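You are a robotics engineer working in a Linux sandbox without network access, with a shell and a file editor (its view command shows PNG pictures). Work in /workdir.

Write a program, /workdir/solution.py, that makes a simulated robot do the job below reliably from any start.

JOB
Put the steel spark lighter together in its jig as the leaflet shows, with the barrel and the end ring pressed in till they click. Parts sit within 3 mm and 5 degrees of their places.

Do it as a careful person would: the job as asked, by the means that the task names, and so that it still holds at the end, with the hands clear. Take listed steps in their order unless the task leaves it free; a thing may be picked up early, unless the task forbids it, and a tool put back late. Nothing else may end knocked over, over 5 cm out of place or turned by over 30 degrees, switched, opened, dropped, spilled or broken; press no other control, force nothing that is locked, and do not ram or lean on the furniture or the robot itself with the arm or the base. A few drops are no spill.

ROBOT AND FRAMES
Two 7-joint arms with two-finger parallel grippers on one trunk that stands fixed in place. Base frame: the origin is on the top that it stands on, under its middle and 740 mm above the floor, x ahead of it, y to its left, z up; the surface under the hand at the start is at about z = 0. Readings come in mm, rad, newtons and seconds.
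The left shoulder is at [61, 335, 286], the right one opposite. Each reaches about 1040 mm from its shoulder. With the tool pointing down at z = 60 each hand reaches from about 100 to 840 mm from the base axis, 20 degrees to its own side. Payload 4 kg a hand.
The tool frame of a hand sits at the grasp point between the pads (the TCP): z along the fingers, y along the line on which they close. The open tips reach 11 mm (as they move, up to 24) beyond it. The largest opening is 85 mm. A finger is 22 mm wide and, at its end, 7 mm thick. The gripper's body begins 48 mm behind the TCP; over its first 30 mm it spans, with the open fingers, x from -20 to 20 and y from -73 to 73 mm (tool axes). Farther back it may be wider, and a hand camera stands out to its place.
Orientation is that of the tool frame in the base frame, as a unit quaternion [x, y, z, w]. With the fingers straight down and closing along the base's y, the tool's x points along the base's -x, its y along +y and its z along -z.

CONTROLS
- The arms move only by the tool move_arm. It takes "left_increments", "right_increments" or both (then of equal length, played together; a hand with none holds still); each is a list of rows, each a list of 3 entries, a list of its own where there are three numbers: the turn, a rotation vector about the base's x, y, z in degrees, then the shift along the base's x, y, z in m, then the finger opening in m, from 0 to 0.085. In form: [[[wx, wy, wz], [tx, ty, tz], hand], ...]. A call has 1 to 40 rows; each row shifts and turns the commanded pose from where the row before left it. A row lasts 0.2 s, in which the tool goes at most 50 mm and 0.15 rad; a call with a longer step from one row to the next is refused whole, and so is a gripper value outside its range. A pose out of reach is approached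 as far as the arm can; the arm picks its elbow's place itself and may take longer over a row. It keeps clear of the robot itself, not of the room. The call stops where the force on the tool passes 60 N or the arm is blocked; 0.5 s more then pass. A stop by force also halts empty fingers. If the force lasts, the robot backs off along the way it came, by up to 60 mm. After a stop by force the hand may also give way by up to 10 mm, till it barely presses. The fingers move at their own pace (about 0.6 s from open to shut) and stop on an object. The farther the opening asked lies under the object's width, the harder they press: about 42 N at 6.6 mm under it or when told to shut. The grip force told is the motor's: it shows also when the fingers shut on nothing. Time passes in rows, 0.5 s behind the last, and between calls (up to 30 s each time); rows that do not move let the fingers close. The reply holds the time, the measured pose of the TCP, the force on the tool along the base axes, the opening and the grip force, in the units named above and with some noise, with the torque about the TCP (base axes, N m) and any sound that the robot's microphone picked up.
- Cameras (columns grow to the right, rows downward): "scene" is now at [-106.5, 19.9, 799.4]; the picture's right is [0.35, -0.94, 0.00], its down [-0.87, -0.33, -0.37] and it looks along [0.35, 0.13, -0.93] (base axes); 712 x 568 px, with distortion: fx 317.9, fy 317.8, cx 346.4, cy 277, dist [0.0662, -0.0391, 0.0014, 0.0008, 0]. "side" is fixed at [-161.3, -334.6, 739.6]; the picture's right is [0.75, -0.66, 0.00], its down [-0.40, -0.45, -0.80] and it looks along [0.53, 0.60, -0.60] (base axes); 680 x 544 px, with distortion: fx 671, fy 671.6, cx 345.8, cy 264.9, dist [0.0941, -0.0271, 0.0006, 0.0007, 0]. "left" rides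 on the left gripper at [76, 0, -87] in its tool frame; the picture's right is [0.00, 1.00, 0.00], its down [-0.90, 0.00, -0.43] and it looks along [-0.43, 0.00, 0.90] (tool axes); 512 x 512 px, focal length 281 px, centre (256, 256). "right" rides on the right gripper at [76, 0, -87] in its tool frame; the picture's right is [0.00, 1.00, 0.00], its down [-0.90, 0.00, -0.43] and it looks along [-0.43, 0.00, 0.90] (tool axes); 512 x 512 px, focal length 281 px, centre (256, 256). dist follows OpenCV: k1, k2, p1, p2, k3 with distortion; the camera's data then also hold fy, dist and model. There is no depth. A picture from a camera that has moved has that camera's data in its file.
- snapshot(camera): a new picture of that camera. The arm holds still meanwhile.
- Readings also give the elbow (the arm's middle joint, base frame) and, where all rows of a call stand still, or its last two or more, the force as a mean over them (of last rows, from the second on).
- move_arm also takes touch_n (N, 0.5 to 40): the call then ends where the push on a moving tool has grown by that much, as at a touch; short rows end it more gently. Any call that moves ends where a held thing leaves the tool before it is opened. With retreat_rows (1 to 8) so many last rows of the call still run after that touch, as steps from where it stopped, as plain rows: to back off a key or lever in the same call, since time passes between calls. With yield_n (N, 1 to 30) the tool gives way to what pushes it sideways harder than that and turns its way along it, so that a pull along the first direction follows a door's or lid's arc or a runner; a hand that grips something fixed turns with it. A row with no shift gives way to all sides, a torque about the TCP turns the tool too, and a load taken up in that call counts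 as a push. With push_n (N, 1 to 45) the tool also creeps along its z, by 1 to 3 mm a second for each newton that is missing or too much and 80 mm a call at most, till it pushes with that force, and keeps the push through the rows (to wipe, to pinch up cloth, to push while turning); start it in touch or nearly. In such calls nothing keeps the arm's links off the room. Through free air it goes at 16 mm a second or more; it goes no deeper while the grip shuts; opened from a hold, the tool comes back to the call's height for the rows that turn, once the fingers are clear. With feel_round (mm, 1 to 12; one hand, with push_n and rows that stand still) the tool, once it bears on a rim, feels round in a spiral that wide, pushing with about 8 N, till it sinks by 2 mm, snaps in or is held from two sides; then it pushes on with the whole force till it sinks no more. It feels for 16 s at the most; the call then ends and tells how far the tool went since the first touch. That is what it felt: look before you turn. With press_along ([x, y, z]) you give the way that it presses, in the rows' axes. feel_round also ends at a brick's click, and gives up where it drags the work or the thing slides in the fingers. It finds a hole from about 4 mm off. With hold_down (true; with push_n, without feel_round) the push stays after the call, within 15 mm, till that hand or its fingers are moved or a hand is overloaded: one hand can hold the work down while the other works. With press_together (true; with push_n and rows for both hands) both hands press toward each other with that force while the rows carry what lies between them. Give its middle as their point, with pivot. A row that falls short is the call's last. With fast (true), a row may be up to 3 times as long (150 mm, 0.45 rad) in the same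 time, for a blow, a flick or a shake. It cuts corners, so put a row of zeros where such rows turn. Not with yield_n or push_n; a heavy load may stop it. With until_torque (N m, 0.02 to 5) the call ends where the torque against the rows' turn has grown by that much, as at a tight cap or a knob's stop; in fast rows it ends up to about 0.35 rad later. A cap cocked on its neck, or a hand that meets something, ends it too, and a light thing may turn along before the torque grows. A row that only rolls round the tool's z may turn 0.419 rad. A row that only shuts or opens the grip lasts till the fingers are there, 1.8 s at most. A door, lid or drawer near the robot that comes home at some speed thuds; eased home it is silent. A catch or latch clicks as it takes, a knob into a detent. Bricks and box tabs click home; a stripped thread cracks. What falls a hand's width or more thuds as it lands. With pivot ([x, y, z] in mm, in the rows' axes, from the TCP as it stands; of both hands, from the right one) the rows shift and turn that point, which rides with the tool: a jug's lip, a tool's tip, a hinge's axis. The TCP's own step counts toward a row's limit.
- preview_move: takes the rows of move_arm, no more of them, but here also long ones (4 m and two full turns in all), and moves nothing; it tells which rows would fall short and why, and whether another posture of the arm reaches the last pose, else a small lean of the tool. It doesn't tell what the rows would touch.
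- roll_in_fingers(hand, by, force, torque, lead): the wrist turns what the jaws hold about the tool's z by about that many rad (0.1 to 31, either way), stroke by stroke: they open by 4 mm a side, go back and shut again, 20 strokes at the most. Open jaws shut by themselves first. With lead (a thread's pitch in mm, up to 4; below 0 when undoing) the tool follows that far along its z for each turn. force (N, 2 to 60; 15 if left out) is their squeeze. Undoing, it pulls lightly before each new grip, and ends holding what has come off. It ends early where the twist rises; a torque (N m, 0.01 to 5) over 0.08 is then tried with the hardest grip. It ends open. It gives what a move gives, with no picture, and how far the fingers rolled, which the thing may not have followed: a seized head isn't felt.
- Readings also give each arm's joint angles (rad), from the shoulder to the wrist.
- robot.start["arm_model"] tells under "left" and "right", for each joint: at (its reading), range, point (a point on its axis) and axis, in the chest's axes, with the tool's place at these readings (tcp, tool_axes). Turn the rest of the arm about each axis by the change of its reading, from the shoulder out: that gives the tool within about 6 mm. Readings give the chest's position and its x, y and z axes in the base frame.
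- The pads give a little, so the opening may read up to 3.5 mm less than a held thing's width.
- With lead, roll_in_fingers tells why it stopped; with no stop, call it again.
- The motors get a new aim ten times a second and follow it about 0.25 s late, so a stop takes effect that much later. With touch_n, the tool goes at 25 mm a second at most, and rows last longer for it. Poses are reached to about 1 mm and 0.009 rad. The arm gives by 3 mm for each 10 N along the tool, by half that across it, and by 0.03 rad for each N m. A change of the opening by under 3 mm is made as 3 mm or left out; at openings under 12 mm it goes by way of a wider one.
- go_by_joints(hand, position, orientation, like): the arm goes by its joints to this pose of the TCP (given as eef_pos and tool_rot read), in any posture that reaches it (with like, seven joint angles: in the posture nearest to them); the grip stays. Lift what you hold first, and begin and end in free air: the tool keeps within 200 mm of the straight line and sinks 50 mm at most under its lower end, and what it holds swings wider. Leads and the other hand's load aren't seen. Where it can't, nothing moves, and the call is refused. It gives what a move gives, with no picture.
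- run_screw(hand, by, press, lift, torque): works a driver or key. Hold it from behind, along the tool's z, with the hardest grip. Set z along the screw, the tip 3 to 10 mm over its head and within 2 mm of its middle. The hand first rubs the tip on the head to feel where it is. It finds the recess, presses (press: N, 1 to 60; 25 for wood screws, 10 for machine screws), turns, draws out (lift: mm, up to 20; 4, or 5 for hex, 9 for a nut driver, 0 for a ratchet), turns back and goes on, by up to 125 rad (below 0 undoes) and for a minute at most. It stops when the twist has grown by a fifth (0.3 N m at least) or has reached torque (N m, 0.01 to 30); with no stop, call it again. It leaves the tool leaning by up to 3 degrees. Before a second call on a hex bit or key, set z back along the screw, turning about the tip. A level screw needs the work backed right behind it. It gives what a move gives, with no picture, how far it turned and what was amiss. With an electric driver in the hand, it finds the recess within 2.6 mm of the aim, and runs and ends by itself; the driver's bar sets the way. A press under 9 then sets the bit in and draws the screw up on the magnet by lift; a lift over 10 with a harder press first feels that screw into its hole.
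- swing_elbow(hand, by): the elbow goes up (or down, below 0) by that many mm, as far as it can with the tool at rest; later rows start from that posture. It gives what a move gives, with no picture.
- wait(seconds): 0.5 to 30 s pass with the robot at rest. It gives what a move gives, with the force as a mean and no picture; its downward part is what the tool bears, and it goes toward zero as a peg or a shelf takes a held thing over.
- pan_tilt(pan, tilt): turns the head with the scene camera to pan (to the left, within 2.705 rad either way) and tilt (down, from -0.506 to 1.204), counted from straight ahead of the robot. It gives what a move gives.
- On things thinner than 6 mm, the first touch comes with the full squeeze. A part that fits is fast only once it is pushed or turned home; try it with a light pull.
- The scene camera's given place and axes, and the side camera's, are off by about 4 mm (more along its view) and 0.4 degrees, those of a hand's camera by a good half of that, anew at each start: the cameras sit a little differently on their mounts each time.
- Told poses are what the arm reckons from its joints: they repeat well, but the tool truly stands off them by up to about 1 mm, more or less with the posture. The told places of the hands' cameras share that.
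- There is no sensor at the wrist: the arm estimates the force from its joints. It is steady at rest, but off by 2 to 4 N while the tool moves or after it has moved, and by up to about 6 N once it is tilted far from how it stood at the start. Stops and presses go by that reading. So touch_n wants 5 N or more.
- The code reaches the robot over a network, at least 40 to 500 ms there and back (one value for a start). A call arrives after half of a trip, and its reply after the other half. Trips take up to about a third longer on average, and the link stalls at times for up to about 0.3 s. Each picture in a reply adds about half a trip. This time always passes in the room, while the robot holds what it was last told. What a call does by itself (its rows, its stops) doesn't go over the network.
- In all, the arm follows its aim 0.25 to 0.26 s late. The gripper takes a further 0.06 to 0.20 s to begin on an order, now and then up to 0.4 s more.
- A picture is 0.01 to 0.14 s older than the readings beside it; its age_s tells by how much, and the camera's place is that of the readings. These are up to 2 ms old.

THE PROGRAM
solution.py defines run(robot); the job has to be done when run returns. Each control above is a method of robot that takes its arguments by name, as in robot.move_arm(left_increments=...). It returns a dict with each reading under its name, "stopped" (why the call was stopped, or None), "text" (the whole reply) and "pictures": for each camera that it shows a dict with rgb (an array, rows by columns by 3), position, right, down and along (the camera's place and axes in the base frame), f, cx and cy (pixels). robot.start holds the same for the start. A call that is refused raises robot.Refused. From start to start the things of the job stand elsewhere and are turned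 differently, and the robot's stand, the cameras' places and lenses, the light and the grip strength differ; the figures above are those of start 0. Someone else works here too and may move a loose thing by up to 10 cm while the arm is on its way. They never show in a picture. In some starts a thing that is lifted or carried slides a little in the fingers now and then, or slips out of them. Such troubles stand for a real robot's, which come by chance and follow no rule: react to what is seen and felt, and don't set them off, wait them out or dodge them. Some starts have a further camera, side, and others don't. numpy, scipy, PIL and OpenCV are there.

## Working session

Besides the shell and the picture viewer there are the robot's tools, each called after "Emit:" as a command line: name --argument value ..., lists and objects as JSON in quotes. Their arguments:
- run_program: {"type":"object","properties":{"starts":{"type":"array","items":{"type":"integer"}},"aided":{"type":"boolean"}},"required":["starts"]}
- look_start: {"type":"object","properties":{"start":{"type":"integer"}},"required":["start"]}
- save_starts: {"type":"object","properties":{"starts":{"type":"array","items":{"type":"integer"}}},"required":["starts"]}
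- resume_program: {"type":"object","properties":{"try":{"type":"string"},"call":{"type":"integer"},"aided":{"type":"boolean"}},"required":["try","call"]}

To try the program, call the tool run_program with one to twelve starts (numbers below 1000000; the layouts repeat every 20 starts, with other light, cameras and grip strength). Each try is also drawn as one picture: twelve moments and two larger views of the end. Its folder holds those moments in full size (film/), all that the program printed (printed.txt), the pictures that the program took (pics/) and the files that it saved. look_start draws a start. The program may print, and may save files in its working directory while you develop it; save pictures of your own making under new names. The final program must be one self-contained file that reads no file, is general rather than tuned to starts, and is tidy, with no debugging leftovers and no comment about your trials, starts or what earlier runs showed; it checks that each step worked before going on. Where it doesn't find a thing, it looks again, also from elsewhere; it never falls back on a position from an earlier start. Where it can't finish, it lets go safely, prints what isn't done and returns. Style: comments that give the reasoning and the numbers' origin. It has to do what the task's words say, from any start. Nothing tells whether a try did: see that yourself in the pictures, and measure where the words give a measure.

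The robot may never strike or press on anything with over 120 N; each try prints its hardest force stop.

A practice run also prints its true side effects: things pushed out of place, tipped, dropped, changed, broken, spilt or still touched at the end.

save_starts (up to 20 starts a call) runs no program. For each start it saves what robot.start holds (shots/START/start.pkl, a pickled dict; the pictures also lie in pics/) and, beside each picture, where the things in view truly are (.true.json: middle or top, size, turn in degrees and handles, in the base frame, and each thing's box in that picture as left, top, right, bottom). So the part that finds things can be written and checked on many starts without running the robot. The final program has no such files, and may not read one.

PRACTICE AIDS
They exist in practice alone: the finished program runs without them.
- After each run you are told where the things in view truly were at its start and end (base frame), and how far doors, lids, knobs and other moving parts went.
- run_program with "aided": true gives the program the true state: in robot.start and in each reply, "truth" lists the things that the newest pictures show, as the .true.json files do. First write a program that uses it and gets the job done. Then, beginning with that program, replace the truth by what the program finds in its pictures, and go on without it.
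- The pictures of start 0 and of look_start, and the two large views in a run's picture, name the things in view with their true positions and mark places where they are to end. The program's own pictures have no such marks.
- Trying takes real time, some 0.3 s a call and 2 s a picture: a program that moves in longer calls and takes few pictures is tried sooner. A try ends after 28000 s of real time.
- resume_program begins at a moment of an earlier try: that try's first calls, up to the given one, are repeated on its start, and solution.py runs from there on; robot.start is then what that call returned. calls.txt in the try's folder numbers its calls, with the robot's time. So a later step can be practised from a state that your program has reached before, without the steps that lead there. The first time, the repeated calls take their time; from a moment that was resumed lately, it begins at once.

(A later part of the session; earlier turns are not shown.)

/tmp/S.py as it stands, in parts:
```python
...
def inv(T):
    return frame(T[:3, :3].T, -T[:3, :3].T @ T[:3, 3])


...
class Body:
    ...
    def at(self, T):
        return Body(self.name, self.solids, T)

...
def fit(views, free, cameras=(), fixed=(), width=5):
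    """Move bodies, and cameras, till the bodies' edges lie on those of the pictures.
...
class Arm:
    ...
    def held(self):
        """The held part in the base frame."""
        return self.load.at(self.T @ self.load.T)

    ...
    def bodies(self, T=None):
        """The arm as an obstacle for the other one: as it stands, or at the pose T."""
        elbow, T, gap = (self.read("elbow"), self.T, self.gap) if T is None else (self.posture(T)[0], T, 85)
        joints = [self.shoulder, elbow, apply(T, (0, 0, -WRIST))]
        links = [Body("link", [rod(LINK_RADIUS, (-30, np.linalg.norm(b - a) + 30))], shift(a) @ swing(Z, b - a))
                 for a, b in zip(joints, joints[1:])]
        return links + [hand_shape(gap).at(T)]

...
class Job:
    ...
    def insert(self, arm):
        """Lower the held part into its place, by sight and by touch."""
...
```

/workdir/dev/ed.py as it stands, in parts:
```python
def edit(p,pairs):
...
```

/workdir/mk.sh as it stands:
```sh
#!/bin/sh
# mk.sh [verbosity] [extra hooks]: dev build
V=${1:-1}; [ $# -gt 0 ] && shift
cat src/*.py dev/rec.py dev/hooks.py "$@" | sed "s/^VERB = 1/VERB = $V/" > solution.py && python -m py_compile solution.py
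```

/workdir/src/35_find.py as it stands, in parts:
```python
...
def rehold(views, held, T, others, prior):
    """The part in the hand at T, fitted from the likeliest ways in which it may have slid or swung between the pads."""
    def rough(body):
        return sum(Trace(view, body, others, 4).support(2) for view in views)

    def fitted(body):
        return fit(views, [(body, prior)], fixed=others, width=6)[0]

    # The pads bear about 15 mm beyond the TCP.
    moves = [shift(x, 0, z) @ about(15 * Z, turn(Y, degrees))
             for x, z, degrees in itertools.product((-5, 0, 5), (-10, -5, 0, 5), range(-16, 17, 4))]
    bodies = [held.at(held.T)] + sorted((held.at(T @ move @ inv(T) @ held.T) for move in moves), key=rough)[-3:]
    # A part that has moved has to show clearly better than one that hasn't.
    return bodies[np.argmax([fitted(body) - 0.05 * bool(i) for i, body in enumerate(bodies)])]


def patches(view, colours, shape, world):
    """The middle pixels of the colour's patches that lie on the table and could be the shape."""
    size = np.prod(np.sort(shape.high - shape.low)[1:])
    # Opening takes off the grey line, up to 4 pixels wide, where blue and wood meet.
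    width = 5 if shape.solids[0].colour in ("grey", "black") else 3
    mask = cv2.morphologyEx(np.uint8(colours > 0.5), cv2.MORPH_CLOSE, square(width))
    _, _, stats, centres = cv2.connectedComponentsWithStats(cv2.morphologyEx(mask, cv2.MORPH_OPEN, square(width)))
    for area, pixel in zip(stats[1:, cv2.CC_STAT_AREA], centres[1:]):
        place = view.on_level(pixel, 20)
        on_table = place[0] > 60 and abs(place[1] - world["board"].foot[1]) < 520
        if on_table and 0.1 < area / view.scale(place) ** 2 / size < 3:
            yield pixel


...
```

```bash
cd /workdir; sed -n 1,330p src/60_job.py
```

```text
# --------------------------------------------------------------------------
# The job
# --------------------------------------------------------------------------

# The leaflet's steps in their order. Heights are those of the part's foot over
# the foot of `base`, and follow from the parts' sizes:
#   seat     where it ends
#   mouth    where it would first meet what is already in the jig
#   gates    (thing, height) wherever it enters a close fit
#   let_go   where the fingers can open, and `lowest` where they open at the latest
Step = collections.namedtuple("Step", "base seat mouth gates let_go lowest")
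STEPS = {
    "grip": Step("jig", 86, 92, [("jig", 92)], 87, 86),
    "barrel": Step("grip", -72, 24, [("grip", 5)], -67, -72),
    "electrode": Step("barrel", 4, 142, [("barrel", 142), ("barrel", 66)], 64, 56),
    "crystal": Step("barrel", 90, 142, [("barrel", 142)], 137, 131),
    "slug": Step("barrel", 108, 142, [("barrel", 142)], 138, 134),
    "plunger": Step("barrel", 122, 142, [("barrel", 142)], 127, 123),
    "ring": Step("barrel", 134, 177, [("plunger", 168), ("barrel", 142)], 137, 134),
}
# How far (degrees) each can lean in its seat.
PLAY = {"jig": 0.1, "grip": 0.4, "barrel": 0.3, "plunger": 1.5, "ring": 2}
# These vanish in the barrel. Seen from above, the bore's share of yellow tells which one lies
# on top: 0.07 for the electrode's brass core, 0.8 for the crystal, none for the slug.
HIDDEN = {"electrode": (0.015, 0.12), "crystal": (0.2, 1), "slug": (0, 0.015)}
# These are pressed home with the fingertips: their gap (the ring's leaves the plunger free),
# how far the part stands proud if nothing pushes it, the force, and whether it clicks.
# A snap fit takes 45 N at the most; the plunger only drags in the bore, with about 9 N.
Press = collections.namedtuple("Press", "gap proud force clicks")
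PRESSED = {"barrel": Press(0, 2, 45, True), "plunger": Press(0, 18, 25, False), "ring": Press(14, 2, 45, True)}
# Survey points over the board (x, and y to the hand's own side); each new try takes the next.
SURVEYS = [(85, 150), (30, 260), (100, 50)]
# A part that is where the fit has it shows 0.45 to 0.7 of its edges.
SUPPORTED = 0.3


class Job:
    def __init__(self, robot):
        self.robot, self.readings = robot, dict(robot.start, sounds=[])
        self.world = {name: SHAPES[name].at(np.eye(4)) for name in ("table", "robot")}
        self.arms = left, right = [Arm(robot, side, self.readings, self.world) for side in ("left", "right")]
        left.other, right.other = right, left
        self.placed = []         # the parts that are in the jig
        self.worker = left       # the arm that put the last one in
        self.taken = None        # the last part taken, as it lay
        self.tried = []          # the grasps used in the present step

    # ---- Looking round

    def prepare(self):
        """Find the board, the leaflet and the jig, and learn how the hand cameras truly sit."""
        for arm in self.arms:
            # At the height of its home a hand is over the leaflet, the tallest thing on the table, and under the shelf.
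            arm.rise(arm.home[2, 3] - arm.T[2, 3], 30)
        for arm in self.arms:
            arm.park()
        self.world["board"] = self.glimpse_board()
        for attempt in range(len(SURVEYS)):
            views = self.overview(attempt)
            if self.find_furniture(views) and all(map(self.calibrate, self.arms, views)):
                for arm, view in zip(self.arms, views):
                    view.T = view.told @ arm.mount
                self.find_furniture(views, calibrated=True)
                return
        raise Setback("the board, the leaflet and the jig weren't all found")

    def glimpse_board(self):
        board = find_board([View(self.robot.start["pictures"]["scene"])])
        for pan in (0, 0.4, -0.4):
            if board is None:
                self.robot.pan_tilt(pan=pan, tilt=1.15)
                board = find_board([View(self.robot.snapshot(camera="scene")["pictures"]["scene"])])
        if board is None:
            raise Setback("the board wasn't found")
        return board

    def overview(self, attempt):
        """One picture from each hand, 430 mm up, which together show the board and all round it."""
        x, y = SURVEYS[attempt % len(SURVEYS)]
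        views = []
        for arm in self.arms:
            T = stance(self.world["board"].foot + (x, y * arm.sign, 0), 430, 0, 90)
            if arm.sign * (T - arm.other.T)[1, 3] < 280:
                arm.other.park()
            arm.opening = 0 if arm.load else 85
            arm.travel(T)
            views.append(arm.look())
        return views

    def find_furniture(self, views, calibrated=False):
        world = self.world
        board = find_board(views) or world["board"]
        leaflet = find_leaflet(views, board)
        if leaflet is None:
            return False
        flat = looseness((5, 5, 0.1), (0.01, 0.01, 1))
        camera = looseness(0.5, 0.1) if calibrated else looseness((2, 2, 3), 0.3)
        fit(views, [(board, flat), (leaflet, flat)], [([view], camera) for view in views], width=8)
        world.update(board=board, leaflet=leaflet, wall=SHAPES["wall"].at(leaflet.T))
        world.update({name: SHAPES[name].at(board.T @ shift(place)) for name, place in RACKED.items()})
        return calibrated or self.find(views, "jig")

    def calibrate(self, arm, overview):
        """Fit the camera's mount to pictures of the jig from three sides, where its errors show differently."""
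        arm.other.park()
        jig, views = self.upright("jig"), [overview]
        overview.T = overview.told @ arm.mount
        for side in (-1, 0, 1):
            arm.travel(stance(jig.foot + 50 * Z, 250, heading(jig.foot - arm.shoulder) + 110 * side, 68, aside=33 * side))
            views.append(arm.look())
        fit(views, [(jig, looseness((5, 5, 0.1), 0.05))], [(views, looseness((2, 2, 3), 0.3))], width=8)
        if min(Trace(view, jig, [], 2).support() for view in views) < SUPPORTED:
            return False
        arm.mount, self.world["jig"] = inv(overview.told) @ overview.T, jig
        return True

    def loose(self):
        held = [arm.load.name for arm in self.arms if arm.load]
        return [name for name in STEPS if name not in self.placed + held]

    def find(self, views, name, avoid=()):
        """Bring the thing up to date: where it was, else anywhere. It is forgotten if it isn't seen."""
        old = self.world.pop(name, None)
        score, body = track(views, old, self.world) if old else (0, None)
        if score < (FOUND if name in RACKED else LIKELY):
            score, body = max((score, body), search(views, name, self.world, avoid=avoid), key=lambda found: found[0])
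        if score > FOUND:
            self.world[name] = body
        return score > FOUND

    def survey(self, needed=(), avoid=()):
        """Find the jig and the loose parts; look from elsewhere while a needed one is missing.

        `avoid` lists places at which the needed parts are known not to be.
        """
        # Big things first: each one that is found explains its own patch of colour.
        names = ["jig"] + sorted(self.loose(), key=lambda name: -np.ptp(SHAPES[name].corners, axis=0).max())
        jig = self.world["jig"]
        for attempt in range(len(SURVEYS)):
            views = self.overview(attempt)
            names = [name for name in names if not self.find(views, name, avoid if name in needed else ())]
            if not set(names) & {"jig", *needed}:
                break
        moved = (self.world.setdefault("jig", jig).foot - jig.foot) * (1, 1, 0)
        for name in set(self.placed) - set(HIDDEN):
            self.world[name].T = shift(moved) @ self.world[name].T

    def inspect(self, name):
        """Measure the part from near by. Returns the arm that looked, or None if the part isn't found."""
        mistaken = []
        for attempt in range(4):
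            if attempt or name not in self.world:
                self.survey([name], mistaken)
            if name not in self.world:
                break
            old = self.world[name]
            arm, poses = close_views(self.arms, old)
            arm.other.park()
            arm.opening, views = 85, []
            for T in poses:
                arm.travel(T)
                views.append(arm.look())
            score, body = track(views, old, self.world)
            if score < (FOUND if name in RACKED else SURE):
                score, body = max((score, body), search(views, name, self.world, old.middle), key=lambda found: found[0])
            if score > FOUND:
                self.world[name] = body
                if attempt or self.neighbours_stayed(views, body):
                    return arm
            else:
                # From afar a shadow can pass for a black part; it mustn't do so twice.
                mistaken.append(self.world.pop(name).middle)
        return None

    def neighbours_stayed(self, views, body):
        """Check those parts that are near enough to have been put in the fingers' way."""
        for name in set(self.loose()) & set(self.world) - {body.name}:
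            old = self.world[name]
            screens = [b for b in self.world.values() if b.name not in (name, "board", "table")]
            clear = [view for view in views if view.sees(old.corners, screens + view.screens).all()]
            if clear and np.linalg.norm((old.middle - body.middle)[:2]) < 170:
                if track(clear, old, self.world)[0] < FOUND - 0.2:
                    return False
        return True

    # ---- Places in the jig

    def level(self, name):
        """The height from which the part's step is counted."""
        return self.world[STEPS[name].base].foot[2]

    def height(self, body):
        return body.foot[2] - self.level(body.name)

    def upright(self, name):
        """The jig or a part in it, righted and at its proper height."""
        body = self.world[name]
        T = about(body.middle, swing(body.axis, Z)) @ body.T
        T[2, 3] = ground(self.world, body.foot, name) if name == "jig" else self.level(name) + STEPS[name].seat
        return body.at(T)

    def opening(self, thing):
        """Where the thing takes the next part: at its top, but the grip at the hole in its floor."""
        return self.world[thing].foot if thing == "grip" else self.world[thing].top

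    def seat(self, name, height, spin=0):
        """The part's pose at that height over its place; the grip's wings lie along the board."""
        x, y, _ = self.opening(STEPS[name].base)
        return shift(x, y, self.level(name) + height) @ turn(Z, heading(self.world["board"].T[:3, 1]) + spin)

    def seats(self, name):
        return [self.seat(name, STEPS[name].let_go, spin) for spin in ((0, 180) if name == "grip" else ROUND)]

    def wing_error(self, grip):
        return wrap(heading(grip.T[:3, 0]) - heading(self.world["board"].T[:3, 1]), 180)

    # ---- Taking a part

    def direct_grasp(self, arms, body):
        """The best grasp that both takes the part as it lies and puts it in."""
        step = STEPS[body.name]
        return choose_grasp(arms, body, HANDLES[body.name], lambda load: self.seats(body.name),
                            step.mouth + HOVER - step.let_go, self.tried)

    def fetch(self, name):
        """Take the part with a grasp that can put it in; where there is none, first set it down better."""
        for _ in range(4):
            arm = self.inspect(name)
            if not arm:
                raise Setback(f"the {name} wasn't found")
            arms, body = [arm, arm.other], self.world[name]
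            if grasp := self.direct_grasp(arms, body):
                self.pick(grasp)
                return grasp.arm
            spots = free_spots(self.world, name)
            for lying in ways_to_rest(name):
                # The grip comes to lie flat only when it is held by its wings.
                handles = HANDLES[name][-1:] if lying else HANDLES[name]
                if grasp := choose_grasp(arms, body, handles, lambda load: rests(load, spots, lying), 40, self.tried):
                    self.pick(grasp)
                    self.set_down(grasp.arm, [lying])
                    break
            else:
                break
        raise Setback(f"no grasp reaches the {name}")

    def pick(self, grasp):
        arm, body = grasp.arm, self.world[grasp.load.name]
        self.tried.append(grasp)
        arm.other.park()
        arm.opening = grasp.opening
        height = hover_height(body, grasp.T, grasp.opening)
        arm.travel(shift(0, 0, height) @ grasp.T)
        # One more look: the part may have been moved, and this arm has errors of its own.
        score, seen = track([arm.look()], body, self.world, looseness((2, 2, 0.3), (0.5, 0.5, 3)))
        if score < FOUND - 0.1 or np.linalg.norm(seen.middle - body.middle) > 5:
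            raise Setback(f"the {body.name} is no longer where it was")
        goal = shift((seen.middle - body.middle) * (1, 1, 0)) @ grasp.T
        arm.slide(shift(0, 0, height - HOVER + 4) @ goal, 8)
        if not arm.slide(goal, 3, touch_n=7) and arm.T[2, 3] > goal[2, 3] + 2:
            raise Setback(f"the fingers met something over the {body.name}")
        arm.set_fingers(0)
        arm.width = grasp.width
        if not arm.holds():
            raise Setback(f"the fingers didn't close on the {body.name}")
        # The pads have centred the part; along them it is where the hand happened to stop.
        arm.load = body.at(shift((inv(arm.T) @ goal)[:3, 3] * (1, 0, 1)) @ grasp.load.T)
        self.taken = self.world.pop(body.name)
        # The rack's holes are 45 mm deep.
        arm.rise(60 if body.name in RACKED else 20, 6)

    def set_down(self, arm, ways):
        """Set the held part on the board, if possible so that the next grasp can put it in."""
        load = arm.load
        spots = free_spots(self.world, load.name)
        puts = itertools.chain(*(free_puts(arm, load, arm.width, rests(load, spots, lying), 40) for lying in ways))
        poses = [T for _, T in itertools.islice(puts, 15)]
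        if not poses:
            raise Setback(f"there is no place to set the {load.name} down")
        T = next((T for T in poses if self.direct_grasp(self.arms, load.at(T @ load.T))), poses[0])
        # A part has to get out of the hand even if the other arm is stuck.
        with contextlib.suppress(Setback):
            arm.other.park()
        arm.travel(shift(0, 0, 25) @ T)
        if arm.slide(shift(0, 0, 10) @ T, 3, touch_n=6):
            arm.slide(shift(0, 0, -1) @ T, 1.2, touch_n=5)
        self.world[load.name] = self.let_go(arm)

    def let_go(self, arm):
        """Open the fingers and lift them off the part, which is returned as it was let go."""
        body, arm.load = arm.held, None
        arm.set_fingers(arm.width + 12)
        arm.rise(hover_height(body, arm.T, arm.opening) + 10, 8)
        return body

    # ---- Putting a part in

    def watch(self, arm, aim, poses):
        """Bring the other hand to where it sees this one at those poses from the side."""
        arm.other.opening = 85
        for T in itertools.islice(side_views(arm.other, aim, poses), 8):
            with contextlib.suppress(NoWay):
                return arm.other.travel(T)
        raise Setback("the other hand can't get a view of the jig")

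    def sight(self, arm, fresh=None, first=False):
        """Fit what is in the jig and in the hand to a picture from each hand. Returns their supports by name.

        A part and its hole show in the same pictures, so the cameras' and the arms'
        errors drop out of the offset between them. `fresh` names a part whose height
        is in question; `first` says that the held one may have shifted since it was seen.
        """
        views = [arm.look(), arm.other.look()]
        arm.check_hold()
        cameras = [(views[:1], looseness(0.7, 0.15)), (views[1:], looseness(1.5, 0.3))]
        known, sought = [], []
        for name in ["jig"] + [name for name in self.placed if name not in (*HIDDEN, fresh)]:
            self.world[name] = self.upright(name)
            known.append((self.world[name], looseness((1, 1, 0.1 if name == "jig" else 0.6), (PLAY[name], PLAY[name], 3))))
        if fresh:
            sought.append((self.world[fresh], looseness((0.8, 0.8, 3), (PLAY[fresh], PLAY[fresh], 3))))
        fixed = [body for body in self.world.values() if body.name not in ("jig", *self.placed, fresh)]
        fit(views, known, cameras, fixed + [body for body, _ in sought] + ([arm.held] if arm.load else []), width=6)
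        if arm.load:
            # The pads leave a part free to slide along them and to swing about their line.
            prior = looseness(*(((3, 0.8, 3), (0.7, 3, 4)) if first else ((0.8, 0.6, 1.5), (0.2, 0.3, 1))), arm.T)
            sought.append((rehold(views, arm.held, arm.T, list(self.world.values()), prior) if first else arm.held, prior))
        bodies = [body for body, _ in known + sought]
```

```bash
cd /workdir; sed -n 330,600p src/60_job.py; cat dev/hooks.py dev/rec.py t26.py
```

```text
        bodies = [body for body, _ in known + sought]
        supports = fit(views, known + sought, cameras, fixed, width=4 if first or fresh else 3)
        if arm.load:
            arm.load = arm.load.at(inv(arm.T) @ bodies[-1].T)
        return {body.name: support for body, support in zip(bodies, supports)}

    def aligned(self, arm, thing, height):
        """The tool pose that holds the part upright at that height, in line with the thing's opening."""
        held = arm.held
        righted = swing(held.axis, Z)
        if held.name == "grip":
            righted = turn(Z, -self.wing_error(held.at(righted @ held.T))) @ righted
        return shift(*self.opening(thing)[:2], self.level(held.name) + height) @ righted @ shift(-held.foot) @ arm.T

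    def carry_over(self, arm):
        """Bring the held part over the jig, and the other hand beside it."""
        name = arm.load.name
        step = STEPS[name]
        lift = step.mouth + HOVER - step.let_go
        # The other hand watches most easily from 65 degrees to its own side of straight ahead.
        easy = turn(Z, 65 * arm.other.sign)[:3, 0]
        puts = cheapest((cost + blindness(arm.load, T, easy), T)
                        for cost, T in free_puts(arm, arm.load, arm.width, self.seats(name), lift))
        if not puts:
            raise Setback(f"the {name} can't be put in as it is held")
        T = puts[0][1]
        arm.other.park()
        arm.travel(shift(0, 0, lift) @ T)
        self.watch(arm, self.world[step.base].top, [T, arm.T])

    def insert(self, arm):
        """Lower the held part into its place, by sight and by touch."""
        name = arm.load.name
        step = STEPS[name]
        for _ in range(3):
            supports = self.sight(arm, first=True)
            if min(supports[name], supports[step.base]) < SUPPORTED:
                raise Setback(f"the {name} or the {step.base} doesn't show where it should")
            arm.slide(self.aligned(arm, step.gates[0][0], step.mouth + 8), 5, touch_n=6)
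            if all(any(self.pass_gate(arm, *gate) for _ in range(2)) for gate in step.gates):
                return
            arm.rise(step.mouth + HOVER - self.height(arm.held), 6)
        raise Setback(f"the {name} didn't go in")

    def pass_gate(self, arm, thing, gate):
        """Line the part up just over a close fit and lower it through. False if it doesn't get in."""
        name = arm.load.name
        step = STEPS[name]
        for _ in range(3):
            if abs(self.height(arm.held) - gate - 7) > 2.5:
                arm.slide(self.aligned(arm, thing, gate + 7), 4, touch_n=7)
            self.sight(arm)
            here = self.aligned(arm, thing, gate + 7)
            if np.linalg.norm((here - arm.T)[:2, 3]) < 1.5:
                break
            arm.slide(here, 2, touch_n=7)
        near = self.aligned(arm, thing, gate + 1.5)
        arm.slide(near, 2, touch_n=6)
        if self.height(arm.held) > gate + 3:
            return False
        arm.settle(near, apply(inv(near), self.opening(thing)), 0.45)
        if (thing, gate) != step.gates[-1]:
            arm.slide(self.aligned(arm, thing, gate - 7), 1.2, touch_n=6)
            return self.height(arm.held) < gate - 4
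        # As deep as the fingertips allow, so that the part has little way to fall.
        poses = [self.aligned(arm, thing, height) for height in np.arange(step.let_go, step.lowest - 0.1, -0.5)]
        free = np.cumprod(clearances(poses, hand_points(arm.width), self.world.values(), 1) >= 0)
        goal, through = poses[max(0, free.sum() - 1)], self.aligned(arm, thing, gate - 4)
        # Rows of 1.2 mm keep a touch under 10 N, less than makes a part slide in the fingers.
        legs = [(through, 1.2), (shift(0, 0, 6) @ goal, 3)] if through[2, 3] > goal[2, 3] + 10 else []
        all(arm.slide(T, mm, touch_n=18 if name == "plunger" else 6) for T, mm in legs + [(goal, 1.2)])
        if name == "plunger":
            # It drags in the bore. Once it is in it stays in, since drawing it back would lift the lighter.
            self.sight(arm, first=True)
            return self.height(arm.held) < gate - 2
        if self.height(arm.held) > min(step.let_go + 2, gate - 1.2):
            return False
        # A short part can tip over the rim without any force to speak of.
        return name not in HIDDEN or (self.sight(arm)[name] > SUPPORTED
                                      and np.linalg.norm((arm.held.top - self.opening(thing))[:2]) < 2.5)

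    def put_in(self, name):
        """One step of the leaflet, up to the check that the part is where it should be."""
        arm = self.worker = next((arm for arm in self.arms if arm.load), None) or self.fetch(name)
        self.readings["sounds"].clear()
        self.carry_over(arm)
        if not (self.drop_in if name in HIDDEN else self.set_in)(arm, name):
            raise Setback(f"the {name} didn't end in its place")
        self.placed.append(name)

    def set_in(self, arm, name):
        """Put in a part that stays in sight. True if it is seen to sit there."""
        proud = PRESSED[name].proud if name in PRESSED else 0
        try:
            self.insert(arm)
            height = self.height(arm.held)
        except Slip:
            # What slips out over its hole may well fall into it.
            height = STEPS[name].seat + proud
        self.let_go(arm)
        self.world[name] = SHAPES[name].at(self.seat(name, height))
        return self.sits(arm, name, proud + 2.5)

    def drop_in(self, arm, name):
        """Let a part fall into the barrel. True if it is neither felt over the mouth nor seen elsewhere."""
        step = STEPS[name]
        for _ in range(3):
            with contextlib.suppress(Slip):
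                self.insert(arm)
            # Pinch again just over the rim: a part that hangs there stops the fingers and is held anew.
            load, T = arm.load, self.aligned(arm, "barrel", step.let_go + 1)
            arm.load = None
            arm.set_fingers(arm.width + 12)
            arm.slide(T, 3, touch_n=6)
            arm.set_fingers(arm.width - 4)
            if arm.read("finger_gap") < arm.width - 2:
                arm.rise(HOVER + 10, 8)
                # A part that is nowhere round the jig is in the barrel, even if the light doesn't show it there.
                return self.shows_in_barrel(arm, name) or not self.inspect(name)
            arm.set_fingers(0)
            arm.load = load
            arm.rise(step.mouth + HOVER - step.let_go, 6)
        return False

    def sits(self, arm, name, within):
        """Whether the pictures show the part upright and that near (mm) to its height.

        The plunger's lean is left out: the bore and the ring's hole keep it under 4 degrees.
        """
        support, body = self.sight(arm, fresh=name)[name], self.world[name]
        return (support > SUPPORTED and abs(self.height(body) - STEPS[name].seat) < within
                and (name == "plunger" or body.tilt < 4) and (name != "grip" or abs(self.wing_error(body)) < 2.5))

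    def shows_in_barrel(self, arm, name):
        """Look straight down the bore, from as near as the fingertips allow."""
        arm.other.park()
        arm.opening, barrel = 85, self.world["barrel"]
        arm.travel(easiest(arm, [stance(barrel.top, 135, azimuth, 90) for azimuth in ROUND], 85, arm.obstacles()))
        view = arm.look()
        bore = view.cover([Body("bore", [rod(7, (-1, 0))], shift(barrel.top))])
        return HIDDEN[name][0] <= cv2.mean(view.colours["yellow"], bore)[0] <= HIDDEN[name][1]

    # ---- Pressing a part home, and setting the wings right

    def stand_by(self, name, gap):
        """Have the working hand wait upright over the part, with the other one watching.

        Returns the tool pose with the fingertips on the part, and how far over that they are clear of the plunger.
        """
        arm = self.worker
        rise = self.world["plunger" if name == "ring" else name].top[2] - self.world[name].top[2] + 8
        obstacles = [b for b in arm.obstacles(name, arm.other.home) if b.name != "plunger"]
        T = easiest(arm, [shift(self.world[name].top + fingertip(gap) * Z) @ turn(Z, spin) @ DOWN for spin in ROUND], gap, obstacles)
        waiting = shift(0, 0, rise + HOVER) @ T
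        if np.linalg.norm(turn_vector(arm.T, T)) > 0.15 or np.linalg.norm((arm.T - waiting)[:3, 3]) > 40:
            arm.other.park()
            arm.opening = 36
            arm.travel(waiting)
            self.watch(arm, self.world[name].top, [T, waiting])
            if not self.sits(arm, name, PRESSED[name].proud + 2.5):
                raise Setback(f"the {name} doesn't show in its place")
        return frame(T[:3, :3], self.world[name].top + fingertip(gap) * Z), rise

    def press_home(self, name):
        """Press the part down with the fingertips, and check its height and its click."""
        arm, (gap, _, force, clicks) = self.worker, PRESSED[name]
        T, rise = self.stand_by(name, gap)
        arm.opening = gap
        arm.slide(shift(0, 0, rise) @ T, 6, rest=2)
        arm.slide(shift(0, 0, 4) @ T, 3, touch_n=6)
        if arm.T[2, 3] < T[2, 3] + 6:
            arm.slide(shift(0, 0, -6) @ T, 1.2, touch_n=6)
            arm.play([], rest=12, push_n=force)
            if clicks and not self.heard_click():
                # The force may read 4 N high; 4 mm more add 7 N, which keeps under the arm's stop at 60 N.
                arm.rise(-4, 1)
            # The fingertips tell the part's height to half a millimetre.
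            self.world[name].T = shift(0, 0, (arm.T - T)[2, 3]) @ self.world[name].T
        # After a push the aim lies up to 30 mm deep.
        arm.rise(30, 6)
        arm.opening = 36
        arm.slide(shift(0, 0, rise + HOVER) @ T, 8)
        if not self.sits(arm, name, 2.5) or clicks and not self.heard_click():
            raise Setback(f"the {name} isn't home after pressing")

    def heard_click(self):
        return any("snap" in sound or "click" in sound for sound in self.readings["sounds"])

    def straighten(self, name):
        """The lighter turns freely in its jig. If the wings have come off their line, turn it back by its ring."""
        arm, (T, rise) = self.worker, self.stand_by("ring", 25)
        if self.sight(arm, fresh=name)[name] < SUPPORTED:
            raise Setback(f"the {name} doesn't show in its place")
        error = self.wing_error(self.world[name])
        if abs(error) > 2:
            hold = shift(0, 0, -9) @ T
            arm.slide(shift(0, 0, rise) @ T, 8)
            arm.slide(hold, 3, touch_n=7)
            arm.set_fingers(0)
            arm.slide(hold @ turn(Z, error), rest=2)
            arm.set_fingers(36)
            arm.rise(rise + HOVER + 9, 8)
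            self.world[name].T = self.world[name].T @ turn(Z, -error)
            if not self.sits(arm, name, 2.5):
                raise Setback("the wings are still off their line")

    # ---- The whole job

    def get_clear(self):
        """Lift both hands out of the work, and let go of what is pinched but not held."""
        for arm in self.arms:
            if arm.load and not arm.holds():
                # Its old place is the first at which it will be sought.
                arm.load, self.world[self.taken.name] = None, self.taken
            if arm.opening == 0 and not arm.load:
                arm.set_fingers(min(arm.gap + 12, 85))
        for arm in self.arms:
            # The longest part needs the hand at 300 mm to be clear of the jig; far out the arm can't get as high.
            lifts = [z for z in range(0, int(300 - arm.T[2, 3]), 10) if arm.strain(shift(0, 0, z) @ arm.T) < 1.1]
            arm.rise(max(lifts, default=0), 12)

    def unload(self):
        for arm in self.arms:
            if arm.load:
                self.set_down(arm, ways_to_rest(arm.load.name))

    def persist(self, action, name):
        """Try a step up to eight times, each from a fresh survey. A hold that has failed twice is given up."""
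        self.tried = []
        for attempt in range(8):
            try:
                if attempt:
                    self.get_clear()
                    self.survey()
                if attempt % 2 == 0:
                    self.unload()
                return action(name)
            except (Setback, self.robot.Refused) as setback:
                print(f"Setback with the {name}: {setback}.")
        raise Setback(f"the {name} couldn't be put in its place")

    def work(self):
        self.prepare()
        self.survey(self.loose())
        for name in STEPS:
            self.persist(self.put_in, name)
            if name in PRESSED:
                self.persist(self.press_home, name)
        self.persist(self.straighten, "grip")
        # The plunger rests on the hidden parts, so its height vouches for them.
        amiss = [name for name in STEPS if name not in HIDDEN and not self.sits(self.worker, name, 3)]
        if amiss:
            raise Setback(f"the last pictures don't show the {' and the '.join(amiss)} in place")

    def finish(self):
        """Put down what is still held, and take the hands away."""
        for action in [self.get_clear, self.unload, self.get_clear] + [arm.park for arm in self.arms]:
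            try:
                action()
            except (Setback, self.robot.Refused) as setback:
                print(f"While clearing away: {setback}.")


def run(robot):
    job = Job(robot)
    try:
        job.work()
        print("The lighter is put together, and the barrel and the ring have clicked.")
    except (Setback, robot.Refused) as setback:
        print(f"Not done: {setback}. Not in the jig: {', '.join(n for n in STEPS if n not in job.placed) or 'nothing'}.")
    job.finish()
VERB = 1
VIEWS = []
def _wrap(cls, name, after):
    f = getattr(cls, name)
    def g(self, *a, **k):
        n = len(VIEWS); r = f(self, *a, **k); after(self, r, VIEWS[n:], *a, **k); return r
    setattr(cls, name, g)
def _say(*a):
    if VERB: print('#%d t%.0f' % (R.n, R.clock), *a)
def _log(job, tag, views):
    LOG.append(('scene', tag, R.n, [_v(v) for v in views], [_b(b) for b in job.world.values()], [_b(a.load.at(a.T @ a.load.T)) for a in job.arms if a.load], dict(R.truth)))
def _err(b):
    o = R.truth.get(b.name)
    return '' if not o else 'e%s/%d' % ((b.middle - o['centre']).round(1), o['tilt'])
_wrap(Arm, 'look', lambda s, r, v: VIEWS.append(r))
def _sight(job, r, views, arm, fresh=None, first=0):
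    _log(job, 'sight', views)
    n = arm.load.name if arm.load else fresh or job.placed[-1]
    b = arm.load.at(arm.T @ arm.load.T) if arm.load else job.world.get(n)
    if b is None: return _say('sight', r)
    ref = job.world['jig' if n == 'grip' else 'grip' if n == 'barrel' else 'barrel']
    at = ref.top if n != 'barrel' else ref.foot
    p = apply(b.T, (0, 0, 76 if n == 'electrode' else 0))
    if VERB > 1 or not arm.load: _say(' sight', n, 'h %.1f' % job.height(b), 'off', (p - at)[:2], 'tilt %.1f' % b.tilt, 'wing %.1f' % job.wing_error(b if n == 'grip' else job.world['grip']), 'sup', np.array(list(r.values())), _err(b))
_wrap(Job, 'sight', _sight)
_wrap(Job, 'inspect', lambda j, r, v, n: _say('inspect', n, 'NOT FOUND') if not r else (_log(j, 'inspect ' + n, v[-2:]), _say('inspect', n, r.side, j.world[n].middle.round(0), 'tilt %.0f' % j.world[n].tilt, _err(j.world[n]))))
_wrap(Job, 'survey', lambda j, r, v, *a: (_log(j, 'survey', v), _say('survey', len(v), 'missing', [n for n in j.loose() if n not in j.world])))
_wrap(Job, 'pick', lambda j, r, v, g: (_log(j, 'pick', v), _say(' pick', g.arm.side, 'cost %.1f lean %.0f pitch %.0f gap %.1f' % (g.cost, angle(g.T[:3, 2], -Z), angle(g.load.axis, -Z), g.arm.read('finger_gap')))))
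_wrap(Job, 'pass_gate', lambda j, r, v, arm, *a: _say(' gate', a, r, 'h %.1f' % j.height(arm.held), 'F', arm.read('force'), 'looks', len(v) // 2))
_wrap(Job, 'press_home', lambda j, r, v, n: _say(' press', n, j.readings['sounds']))
_wrap(Job, 'shows_in_barrel', lambda j, r, v, a, n: (_log(j, 'installed ' + n, v[-1:]), _say(' bore', n, r, '%.3f' % cv2.mean(v[-1].colours['yellow'], v[-1].cover([Body('b', [rod(7, (-1, 0))], shift(j.world['barrel'].top))]))[0])))
_wrap(Job, 'set_down', lambda j, r, v, a, w: _say(' set down', a.side, w, 'F', a.read('force')))
_wrap(Job, 'straighten', lambda j, r, v, n: _say(' straighten looks', len(v) // 2, 'wing %.1f' % j.wing_error(j.world['grip'])))


# ---- dev recorder ----
import pickle as _pk, traceback as _tb, time as _tm
np.set_printoptions(precision=2, suppress=True, linewidth=200)
LOG = []
class _Rec:
    def __init__(s, r): s._r = r; s.start = r.start; s.Refused = r.Refused; s.n = 0; s.truth = {}; s.clock = 0; s.upd(r.start)
    def upd(s, rep):
        for o in rep.get('truth') or []: s.truth[o['name'].split()[-1]] = o
        s.clock = rep.get('clock', s.clock)
    def __getattr__(s, name):
        f = getattr(s._r, name)
        def g(**k):
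            s.n += 1
            rep = f(**k); s.upd(rep)
            for c, p in (rep.get('pictures') or {}).items(): p['n'] = (s.n, c)
            LOG.append(('call', s.n, name, k, {a: b for a, b in rep.items() if a != 'pictures'}))
            odd = [l[:110] for l in rep['text'].split('\n') if (l.startswith(('heard', 'stopped in')) or 'out of reach' in l) and 'as was asked' not in l and 'snap' not in l]
            if odd: print('   #%d t=%.0f' % (s.n, s.clock), odd)
            if s.n % 25 == 0: _pk.dump(LOG, open('log.pkl', 'wb'))
            return rep
        return g
_vinit = View.__init__
def _vi(self, picture, *a, **k):
    _vinit(self, picture, *a, **k); self.n = picture.get('n')
View.__init__ = _vi
def _b(b): return (b.name, b.T.copy(), len(b.solids), 2 * b.solids[0].low[1] if b.name == 'hand' else 0)
def _v(v): return dict(n=v.n, T=v.T.copy(), told=v.told, screens=[_b(b) for b in v.screens if b.name != 'link'])
_run = run
def run(robot):
    global R
    R = _Rec(robot)
    for c, p in robot.start['pictures'].items(): p['n'] = (0, c)
    try: _run(R)
    except Exception: print(_tb.format_exc())
    print('END t=%.0f calls=%d cpu=%.0f' % (R.clock, R.n, _tm.process_time()))
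    _pk.dump(LOG, open('log.pkl', 'wb'))
import sys,time; sys.path.insert(0,'dev')
from ut import *
from multiprocessing import Pool
S=load_src()
def job(d):
    R=Run(S,d); out=[]; seen=set(); rng=np.random.default_rng(1)
    calls={e[1]:e for e in R.L if e[0]=='call' and 'left_eef_pos' in e[4]}
    for e in R.L:
        if e[0]!='scene' or e[1]!='sight' or not e[5] or e[5][0][0] in seen: continue
        held=R.body(e[5][0]); seen.add(held.name); V=[R.view(v) for v in e[3]]; W=[R.body(b) for b in e[4]]
        side=e[3][0]['n'][1]; rep=calls[max(n for n in calls if n<=e[2])][4]; T=S.frame(S.Rotation.from_quat(rep[side+'_tool_rot']).as_matrix(),rep[side+'_eef_pos'])
        prior=S.looseness((3,.8,3),(.7,3,4),T); along=abs(S.unit(V[1].eye-held.middle)@T[:3,1]); res=[]; t=time.time()
        for k in range(6):
            x,z,a=(0,0,0) if k==0 else (rng.uniform(-5,5),rng.uniform(-5,10),rng.uniform(-13,13))
            b=held.at(T@S.shift(x,0,z)@S.about(15*S.Z,S.turn(S.Y,a))@S.inv(T)@held.T)
            r=S.rehold(V,b,T,W,prior); S.fit(V,[(r,prior)],fixed=W,width=4)
            res.append('%.1f/%.1f'%(np.linalg.norm((r.foot-held.foot)[:2]),abs((r.foot-held.foot)[2])))
        out.append('%s %-9s along %.2f %s t %.1f'%(d,held.name,along,' '.join('%9s'%r for r in res),(time.time()-t)/6))
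    return '\n'.join(out)
for o in Pool(2).map(job,sys.argv[1:]): print(o)
```

```bash
cd /workdir; export OMP_NUM_THREADS=1; ls runs | tail -20; time python t26.py runs/023_start109 runs/023_start103 2>&1 | tail -30 ; cat t27.py
```

```text
020_start67
020_start81
020_start87
020_start90
021_start81
022_start9
023_start103
023_start109
024_start100
024_start106
024_start110
024_start112
024_start113
024_start115
025_start130
025_start132
026_start120
026_start126
026_start130
026_start133
runs/023_start109 grip      along 0.00   0.0/0.0   0.0/0.0   0.0/0.0   0.0/0.0   0.0/0.0   0.0/0.0 t 4.3
runs/023_start109 barrel    along 0.69   0.0/0.0   0.0/0.0   0.0/0.0   0.0/0.0   0.0/0.0   0.0/0.0 t 3.3
runs/023_start109 electrode along 0.27   0.0/0.1   0.0/0.1   0.0/0.1   0.0/0.1   0.1/0.1   0.1/0.1 t 2.2
runs/023_start109 crystal   along 0.25   0.1/0.0   0.1/0.0   0.1/0.0   0.1/0.0   0.1/0.0   0.1/0.0 t 1.8
runs/023_start109 slug      along 0.27   0.2/0.0   0.2/0.0   0.2/0.0   0.2/0.0   0.2/0.0   1.0/0.0 t 1.4
runs/023_start109 plunger   along 0.70   2.5/0.3   0.2/0.5   2.4/0.3   2.5/0.3   0.1/0.4   2.4/0.3 t 2.4
runs/023_start109 ring      along 0.27   0.0/0.0   0.0/0.0   0.0/0.0   0.0/0.0   0.1/0.1   0.1/0.1 t 2.5
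runs/023_start103 grip      along 0.09   0.1/0.0   1.7/0.4   0.1/0.0   0.1/0.0   1.7/0.4   0.1/0.0 t 4.8
runs/023_start103 barrel    along 0.71   0.0/0.0   0.0/0.0   0.0/0.0   0.0/0.0   0.0/0.0   0.0/0.0 t 3.2
runs/023_start103 electrode along 0.28   0.5/0.0   0.5/0.1   0.5/0.0   0.5/0.0   0.5/0.1   0.4/0.1 t 2.2
runs/023_start103 crystal   along 0.25   0.0/0.0   0.0/0.0   0.0/0.0   0.0/0.0   0.0/0.0   0.0/0.0 t 1.8
runs/023_start103 slug      along 0.26   0.0/0.0   0.0/0.0   0.0/0.1   0.0/0.1   0.0/0.1   0.0/0.0 t 1.4
runs/023_start103 plunger   along 0.71   0.0/0.1   0.0/0.1   0.0/0.1   0.0/0.1   0.0/0.1   0.0/0.1 t 2.3
runs/023_start103 ring      along 0.27   0.1/0.0   0.1/0.0   0.1/0.0   0.1/0.0   0.1/0.0   0.1/0.0 t 2.4
import sys,time; sys.path.insert(0,'dev')
from ut import *
S=load_src(); R=Run(S,'023_start109')
calls={e[1]:e for e in R.L if e[0]=='call' and 'left_eef_pos' in e[4]}
ims=[]
for k,e in enumerate([e for e in R.L if e[0]=='scene' and e[1]=='sight' and e[5] and e[5][0][0]=='plunger']):
    held=R.body(e[5][0]); V=[R.view(v) for v in e[3]]; W=[R.body(b) for b in e[4]]
    side=e[3][0]['n'][1]; rep=calls[max(n for n in calls if n<=e[2])][4]; T=S.frame(S.Rotation.from_quat(rep[side+'_tool_rot']).as_matrix(),rep[side+'_eef_pos'])
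    prior=S.looseness((3,.8,3),(.7,3,4),T); r=S.rehold(V,held,T,W,prior); t=e[6]['plunger']; B=[b for b in W if b.name=='barrel'][0]
    print(e[2],'true',np.array(t['centre'][:2])-e[6]['barrel']['centre'][:2],t['tilt'],'logged',(held.middle-B.middle)[:2],round(held.tilt,1),[round(S.Trace(v,held,W,2).support(),2) for v in V],'re',(r.middle-B.middle)[:2],round(r.tilt,1),[round(S.Trace(v,r,W,2).support(),2) for v in V])
    if k==0:
      for b in (held,r):
        for v in V: ims.append(overlay(S,v,[b],'',420,fixed=W))
mont(ims,'a.png',4)
real	1m50.268s
user	3m36.007s
sys	0m0.163s
```

```bash
cd /workdir; export OMP_NUM_THREADS=1; sed -i 's/fitted(body) - 0.05 \* bool(i)/fitted(body) - 0.08 * bool(i)/' src/35_find.py; sed -i 's/((3, 0.8, 3), (0.7, 3, 4)) if first/((3, 0.8, 3), (0.7, 2, 4)) if first/' src/60_job.py; sed -i 's/(.7,3,4)/(.7,2,4)/' t26.py t27.py; python t27.py; time python t26.py runs/023_start109 runs/025_start132 2>&1 | tail -30
```

```text
246 true [-1. -2.] 1 logged [-1.36 -2.28] 1.1 [0.55, 0.3] re [-2.05 -3.04] 3.4 [0.55, 0.27]
249 true [1. 0.] 1 logged [ 0.01 -0.32] 0.2 [0.6, 0.41] re [ 0.   -0.31] 0.3 [0.6, 0.39]
255 true [1. 0.] 0 logged [0.74 0.6 ] 1.1 [0.55, 0.53] re [0.69 0.58] 1.4 [0.55, 0.57]
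runs/023_start109 grip      along 0.00   0.0/0.0   0.0/0.0   0.0/0.0   0.0/0.0   0.0/0.0   0.0/0.0 t 4.6
runs/023_start109 barrel    along 0.69   0.0/0.0   0.0/0.0   0.0/0.0   0.0/0.0   0.0/0.0   0.0/0.0 t 3.2
runs/023_start109 electrode along 0.27   0.0/0.1   0.0/0.1   0.0/0.1   0.0/0.1   0.1/0.1   0.1/0.1 t 2.1
runs/023_start109 crystal   along 0.25   0.1/0.0   0.0/0.0   0.1/0.0   0.0/0.0   0.1/0.0   0.1/0.0 t 1.7
runs/023_start109 slug      along 0.27   0.2/0.0   0.2/0.0   0.1/0.0   0.3/0.1   0.2/0.0   1.7/0.3 t 1.3
runs/023_start109 plunger   along 0.70   2.4/0.3   0.1/0.2   2.4/0.3   2.4/0.3   0.1/0.2   2.4/0.3 t 2.1
runs/023_start109 ring      along 0.27   0.0/0.0   0.0/0.0   0.0/0.0   0.0/0.0   0.3/0.3   0.4/0.3 t 2.3
runs/025_start132 grip      along 0.00   0.1/0.0   0.1/0.0   0.1/0.0   4.2/1.2   0.1/0.0   0.1/0.0 t 4.5
runs/025_start132 barrel    along 0.69   0.0/0.0   0.0/0.0   0.0/0.0   0.0/0.0   0.0/0.0   0.0/0.0 t 3.2
runs/025_start132 electrode along 0.26   0.1/0.0   0.1/0.0   0.1/0.0   0.1/0.0   0.5/0.5   0.1/0.1 t 2.1
runs/025_start132 crystal   along 0.00   0.2/0.0   0.3/0.1   0.1/0.1   0.3/0.1   0.2/0.0   0.1/0.0 t 1.6
runs/025_start132 slug      along 0.26   0.2/0.0   0.2/0.0   0.1/0.0   0.2/0.0   0.2/0.0   0.1/0.0 t 1.2
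runs/025_start132 plunger   along 0.70   0.2/0.0   0.2/0.0   0.2/0.0   0.3/0.2   0.2/0.1   0.3/0.2 t 2.1
runs/025_start132 ring      along 0.50   0.1/0.0   0.1/0.0   0.1/0.0   0.1/0.0   0.1/0.0   0.1/0.0 t 2.1
real	1m44.956s
user	3m24.867s
sys	0m0.084s
```

```bash
cd /workdir; export OMP_NUM_THREADS=1; python - <<'E'
import sys; sys.path.insert(0,'dev')
from ed import edit
edit('src/35_find.py', [(('    def fitted(body):','    # The pads bear about'),''),
(("    bodies = [held.at(held.T)] + sorted","def patches"),
'''    bodies = [held.at(held.T)] + sorted((held.at(T @ move @ inv(T) @ held.T) for move in moves), key=rough)[-3:]
    # A part that has moved has to show clearly better than one that hasn't.
    scores = [fit(views, [(body, prior)], fixed=others, width=6 if i else 4)[0] - 0.05 * bool(i) for i, body in enumerate(bodies)]
    return bodies[np.argmax(scores)]


''')])
E
sed -n '/^def rehold/,/^def patches/p' src/35_find.py; cat dev/ed.py
```

```text
def rehold(views, held, T, others, prior):
    """The part in the hand at T, fitted from the likeliest ways in which it may have slid or swung between the pads."""
    def rough(body):
        return sum(Trace(view, body, others, 4).support(2) for view in views)

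    # The pads bear about 15 mm beyond the TCP.
    moves = [shift(x, 0, z) @ about(15 * Z, turn(Y, degrees))
             for x, z, degrees in itertools.product((-5, 0, 5), (-10, -5, 0, 5), range(-16, 17, 4))]
    bodies = [held.at(held.T)] + sorted((held.at(T @ move @ inv(T) @ held.T) for move in moves), key=rough)[-3:]
    # A part that has moved has to show clearly better than one that hasn't.
    scores = [fit(views, [(body, prior)], fixed=others, width=6 if i else 4)[0] - 0.05 * bool(i) for i, body in enumerate(bodies)]
    return bodies[np.argmax(scores)]


def patches(view, colours, shape, world):
def edit(p,pairs):
    s=open(p).read()
    for a,b in pairs:
        if isinstance(a,tuple):
            i=s.index(a[0]); j=s.index(a[1],i); s=s[:i]+b+s[j:]
        else:
            assert s.count(a)==1,(s.count(a),a); s=s.replace(a,b)
    open(p,'w').write(s)
```

```bash
cd /workdir; export OMP_NUM_THREADS=1; python t27.py; python t26.py runs/023_start109 runs/025_start130 2>&1 | tail -30; ./mk.sh 1; echo built
```

```text
246 true [-1. -2.] 1 logged [-1.36 -2.28] 1.1 [0.55, 0.3] re [-1.14 -2.1 ] 1.4 [0.56, 0.33]
249 true [1. 0.] 1 logged [ 0.01 -0.32] 0.2 [0.6, 0.41] re [ 0.02 -0.33] 0.2 [0.6, 0.4]
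255 true [1. 0.] 0 logged [0.74 0.6 ] 1.1 [0.55, 0.53] re [0.74 0.65] 1.3 [0.54, 0.54]
runs/023_start109 grip      along 0.00   0.0/0.0   0.0/0.0   0.0/0.0   0.0/0.0   0.0/0.0   0.0/0.0 t 4.3
runs/023_start109 barrel    along 0.69   0.0/0.0   0.0/0.0   0.0/0.0   0.0/0.0   0.0/0.0   0.0/0.0 t 3.1
runs/023_start109 electrode along 0.27   0.0/0.1   0.1/0.1   0.0/0.1   0.0/0.1   0.1/0.1   0.1/0.1 t 2.1
runs/023_start109 crystal   along 0.25   0.1/0.0   0.0/0.0   0.1/0.0   0.0/0.0   0.1/0.0   0.1/0.0 t 1.7
runs/023_start109 slug      along 0.27   0.2/0.0   0.2/0.0   0.1/0.0   0.3/0.1   0.2/0.0   1.7/0.3 t 1.3
runs/023_start109 plunger   along 0.70   0.2/0.5   0.1/0.2   2.4/0.3   2.4/0.3   0.1/0.2   2.4/0.3 t 2.1
runs/023_start109 ring      along 0.27   0.0/0.0   0.0/0.0   0.0/0.0   0.0/0.0   0.3/0.3   0.4/0.3 t 2.2
runs/025_start130 grip      along 0.00   0.1/0.1   0.1/0.1   0.1/0.1   0.1/0.1   0.0/0.1   0.1/0.1 t 4.5
runs/025_start130 barrel    along 0.69   0.0/0.0   0.0/0.0   0.0/0.0   0.0/0.0   0.0/0.0   0.0/0.0 t 3.1
runs/025_start130 electrode along 0.26   0.1/0.0   0.2/0.0   0.2/0.0   0.0/0.0   0.7/0.0   0.8/0.0 t 2.1
runs/025_start130 crystal   along 0.00   0.0/0.0   0.0/0.0   0.0/0.0   0.0/0.0   0.0/0.0   0.1/0.0 t 1.7
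runs/025_start130 slug      along 0.00   0.1/0.0   0.2/0.0   0.2/0.1   0.5/0.4   0.5/0.4   0.1/0.0 t 1.3
runs/025_start130 plunger   along 0.87   0.4/0.0   0.3/0.0   0.4/0.0   0.3/0.0   0.3/0.0   0.3/0.0 t 2.2
built
```

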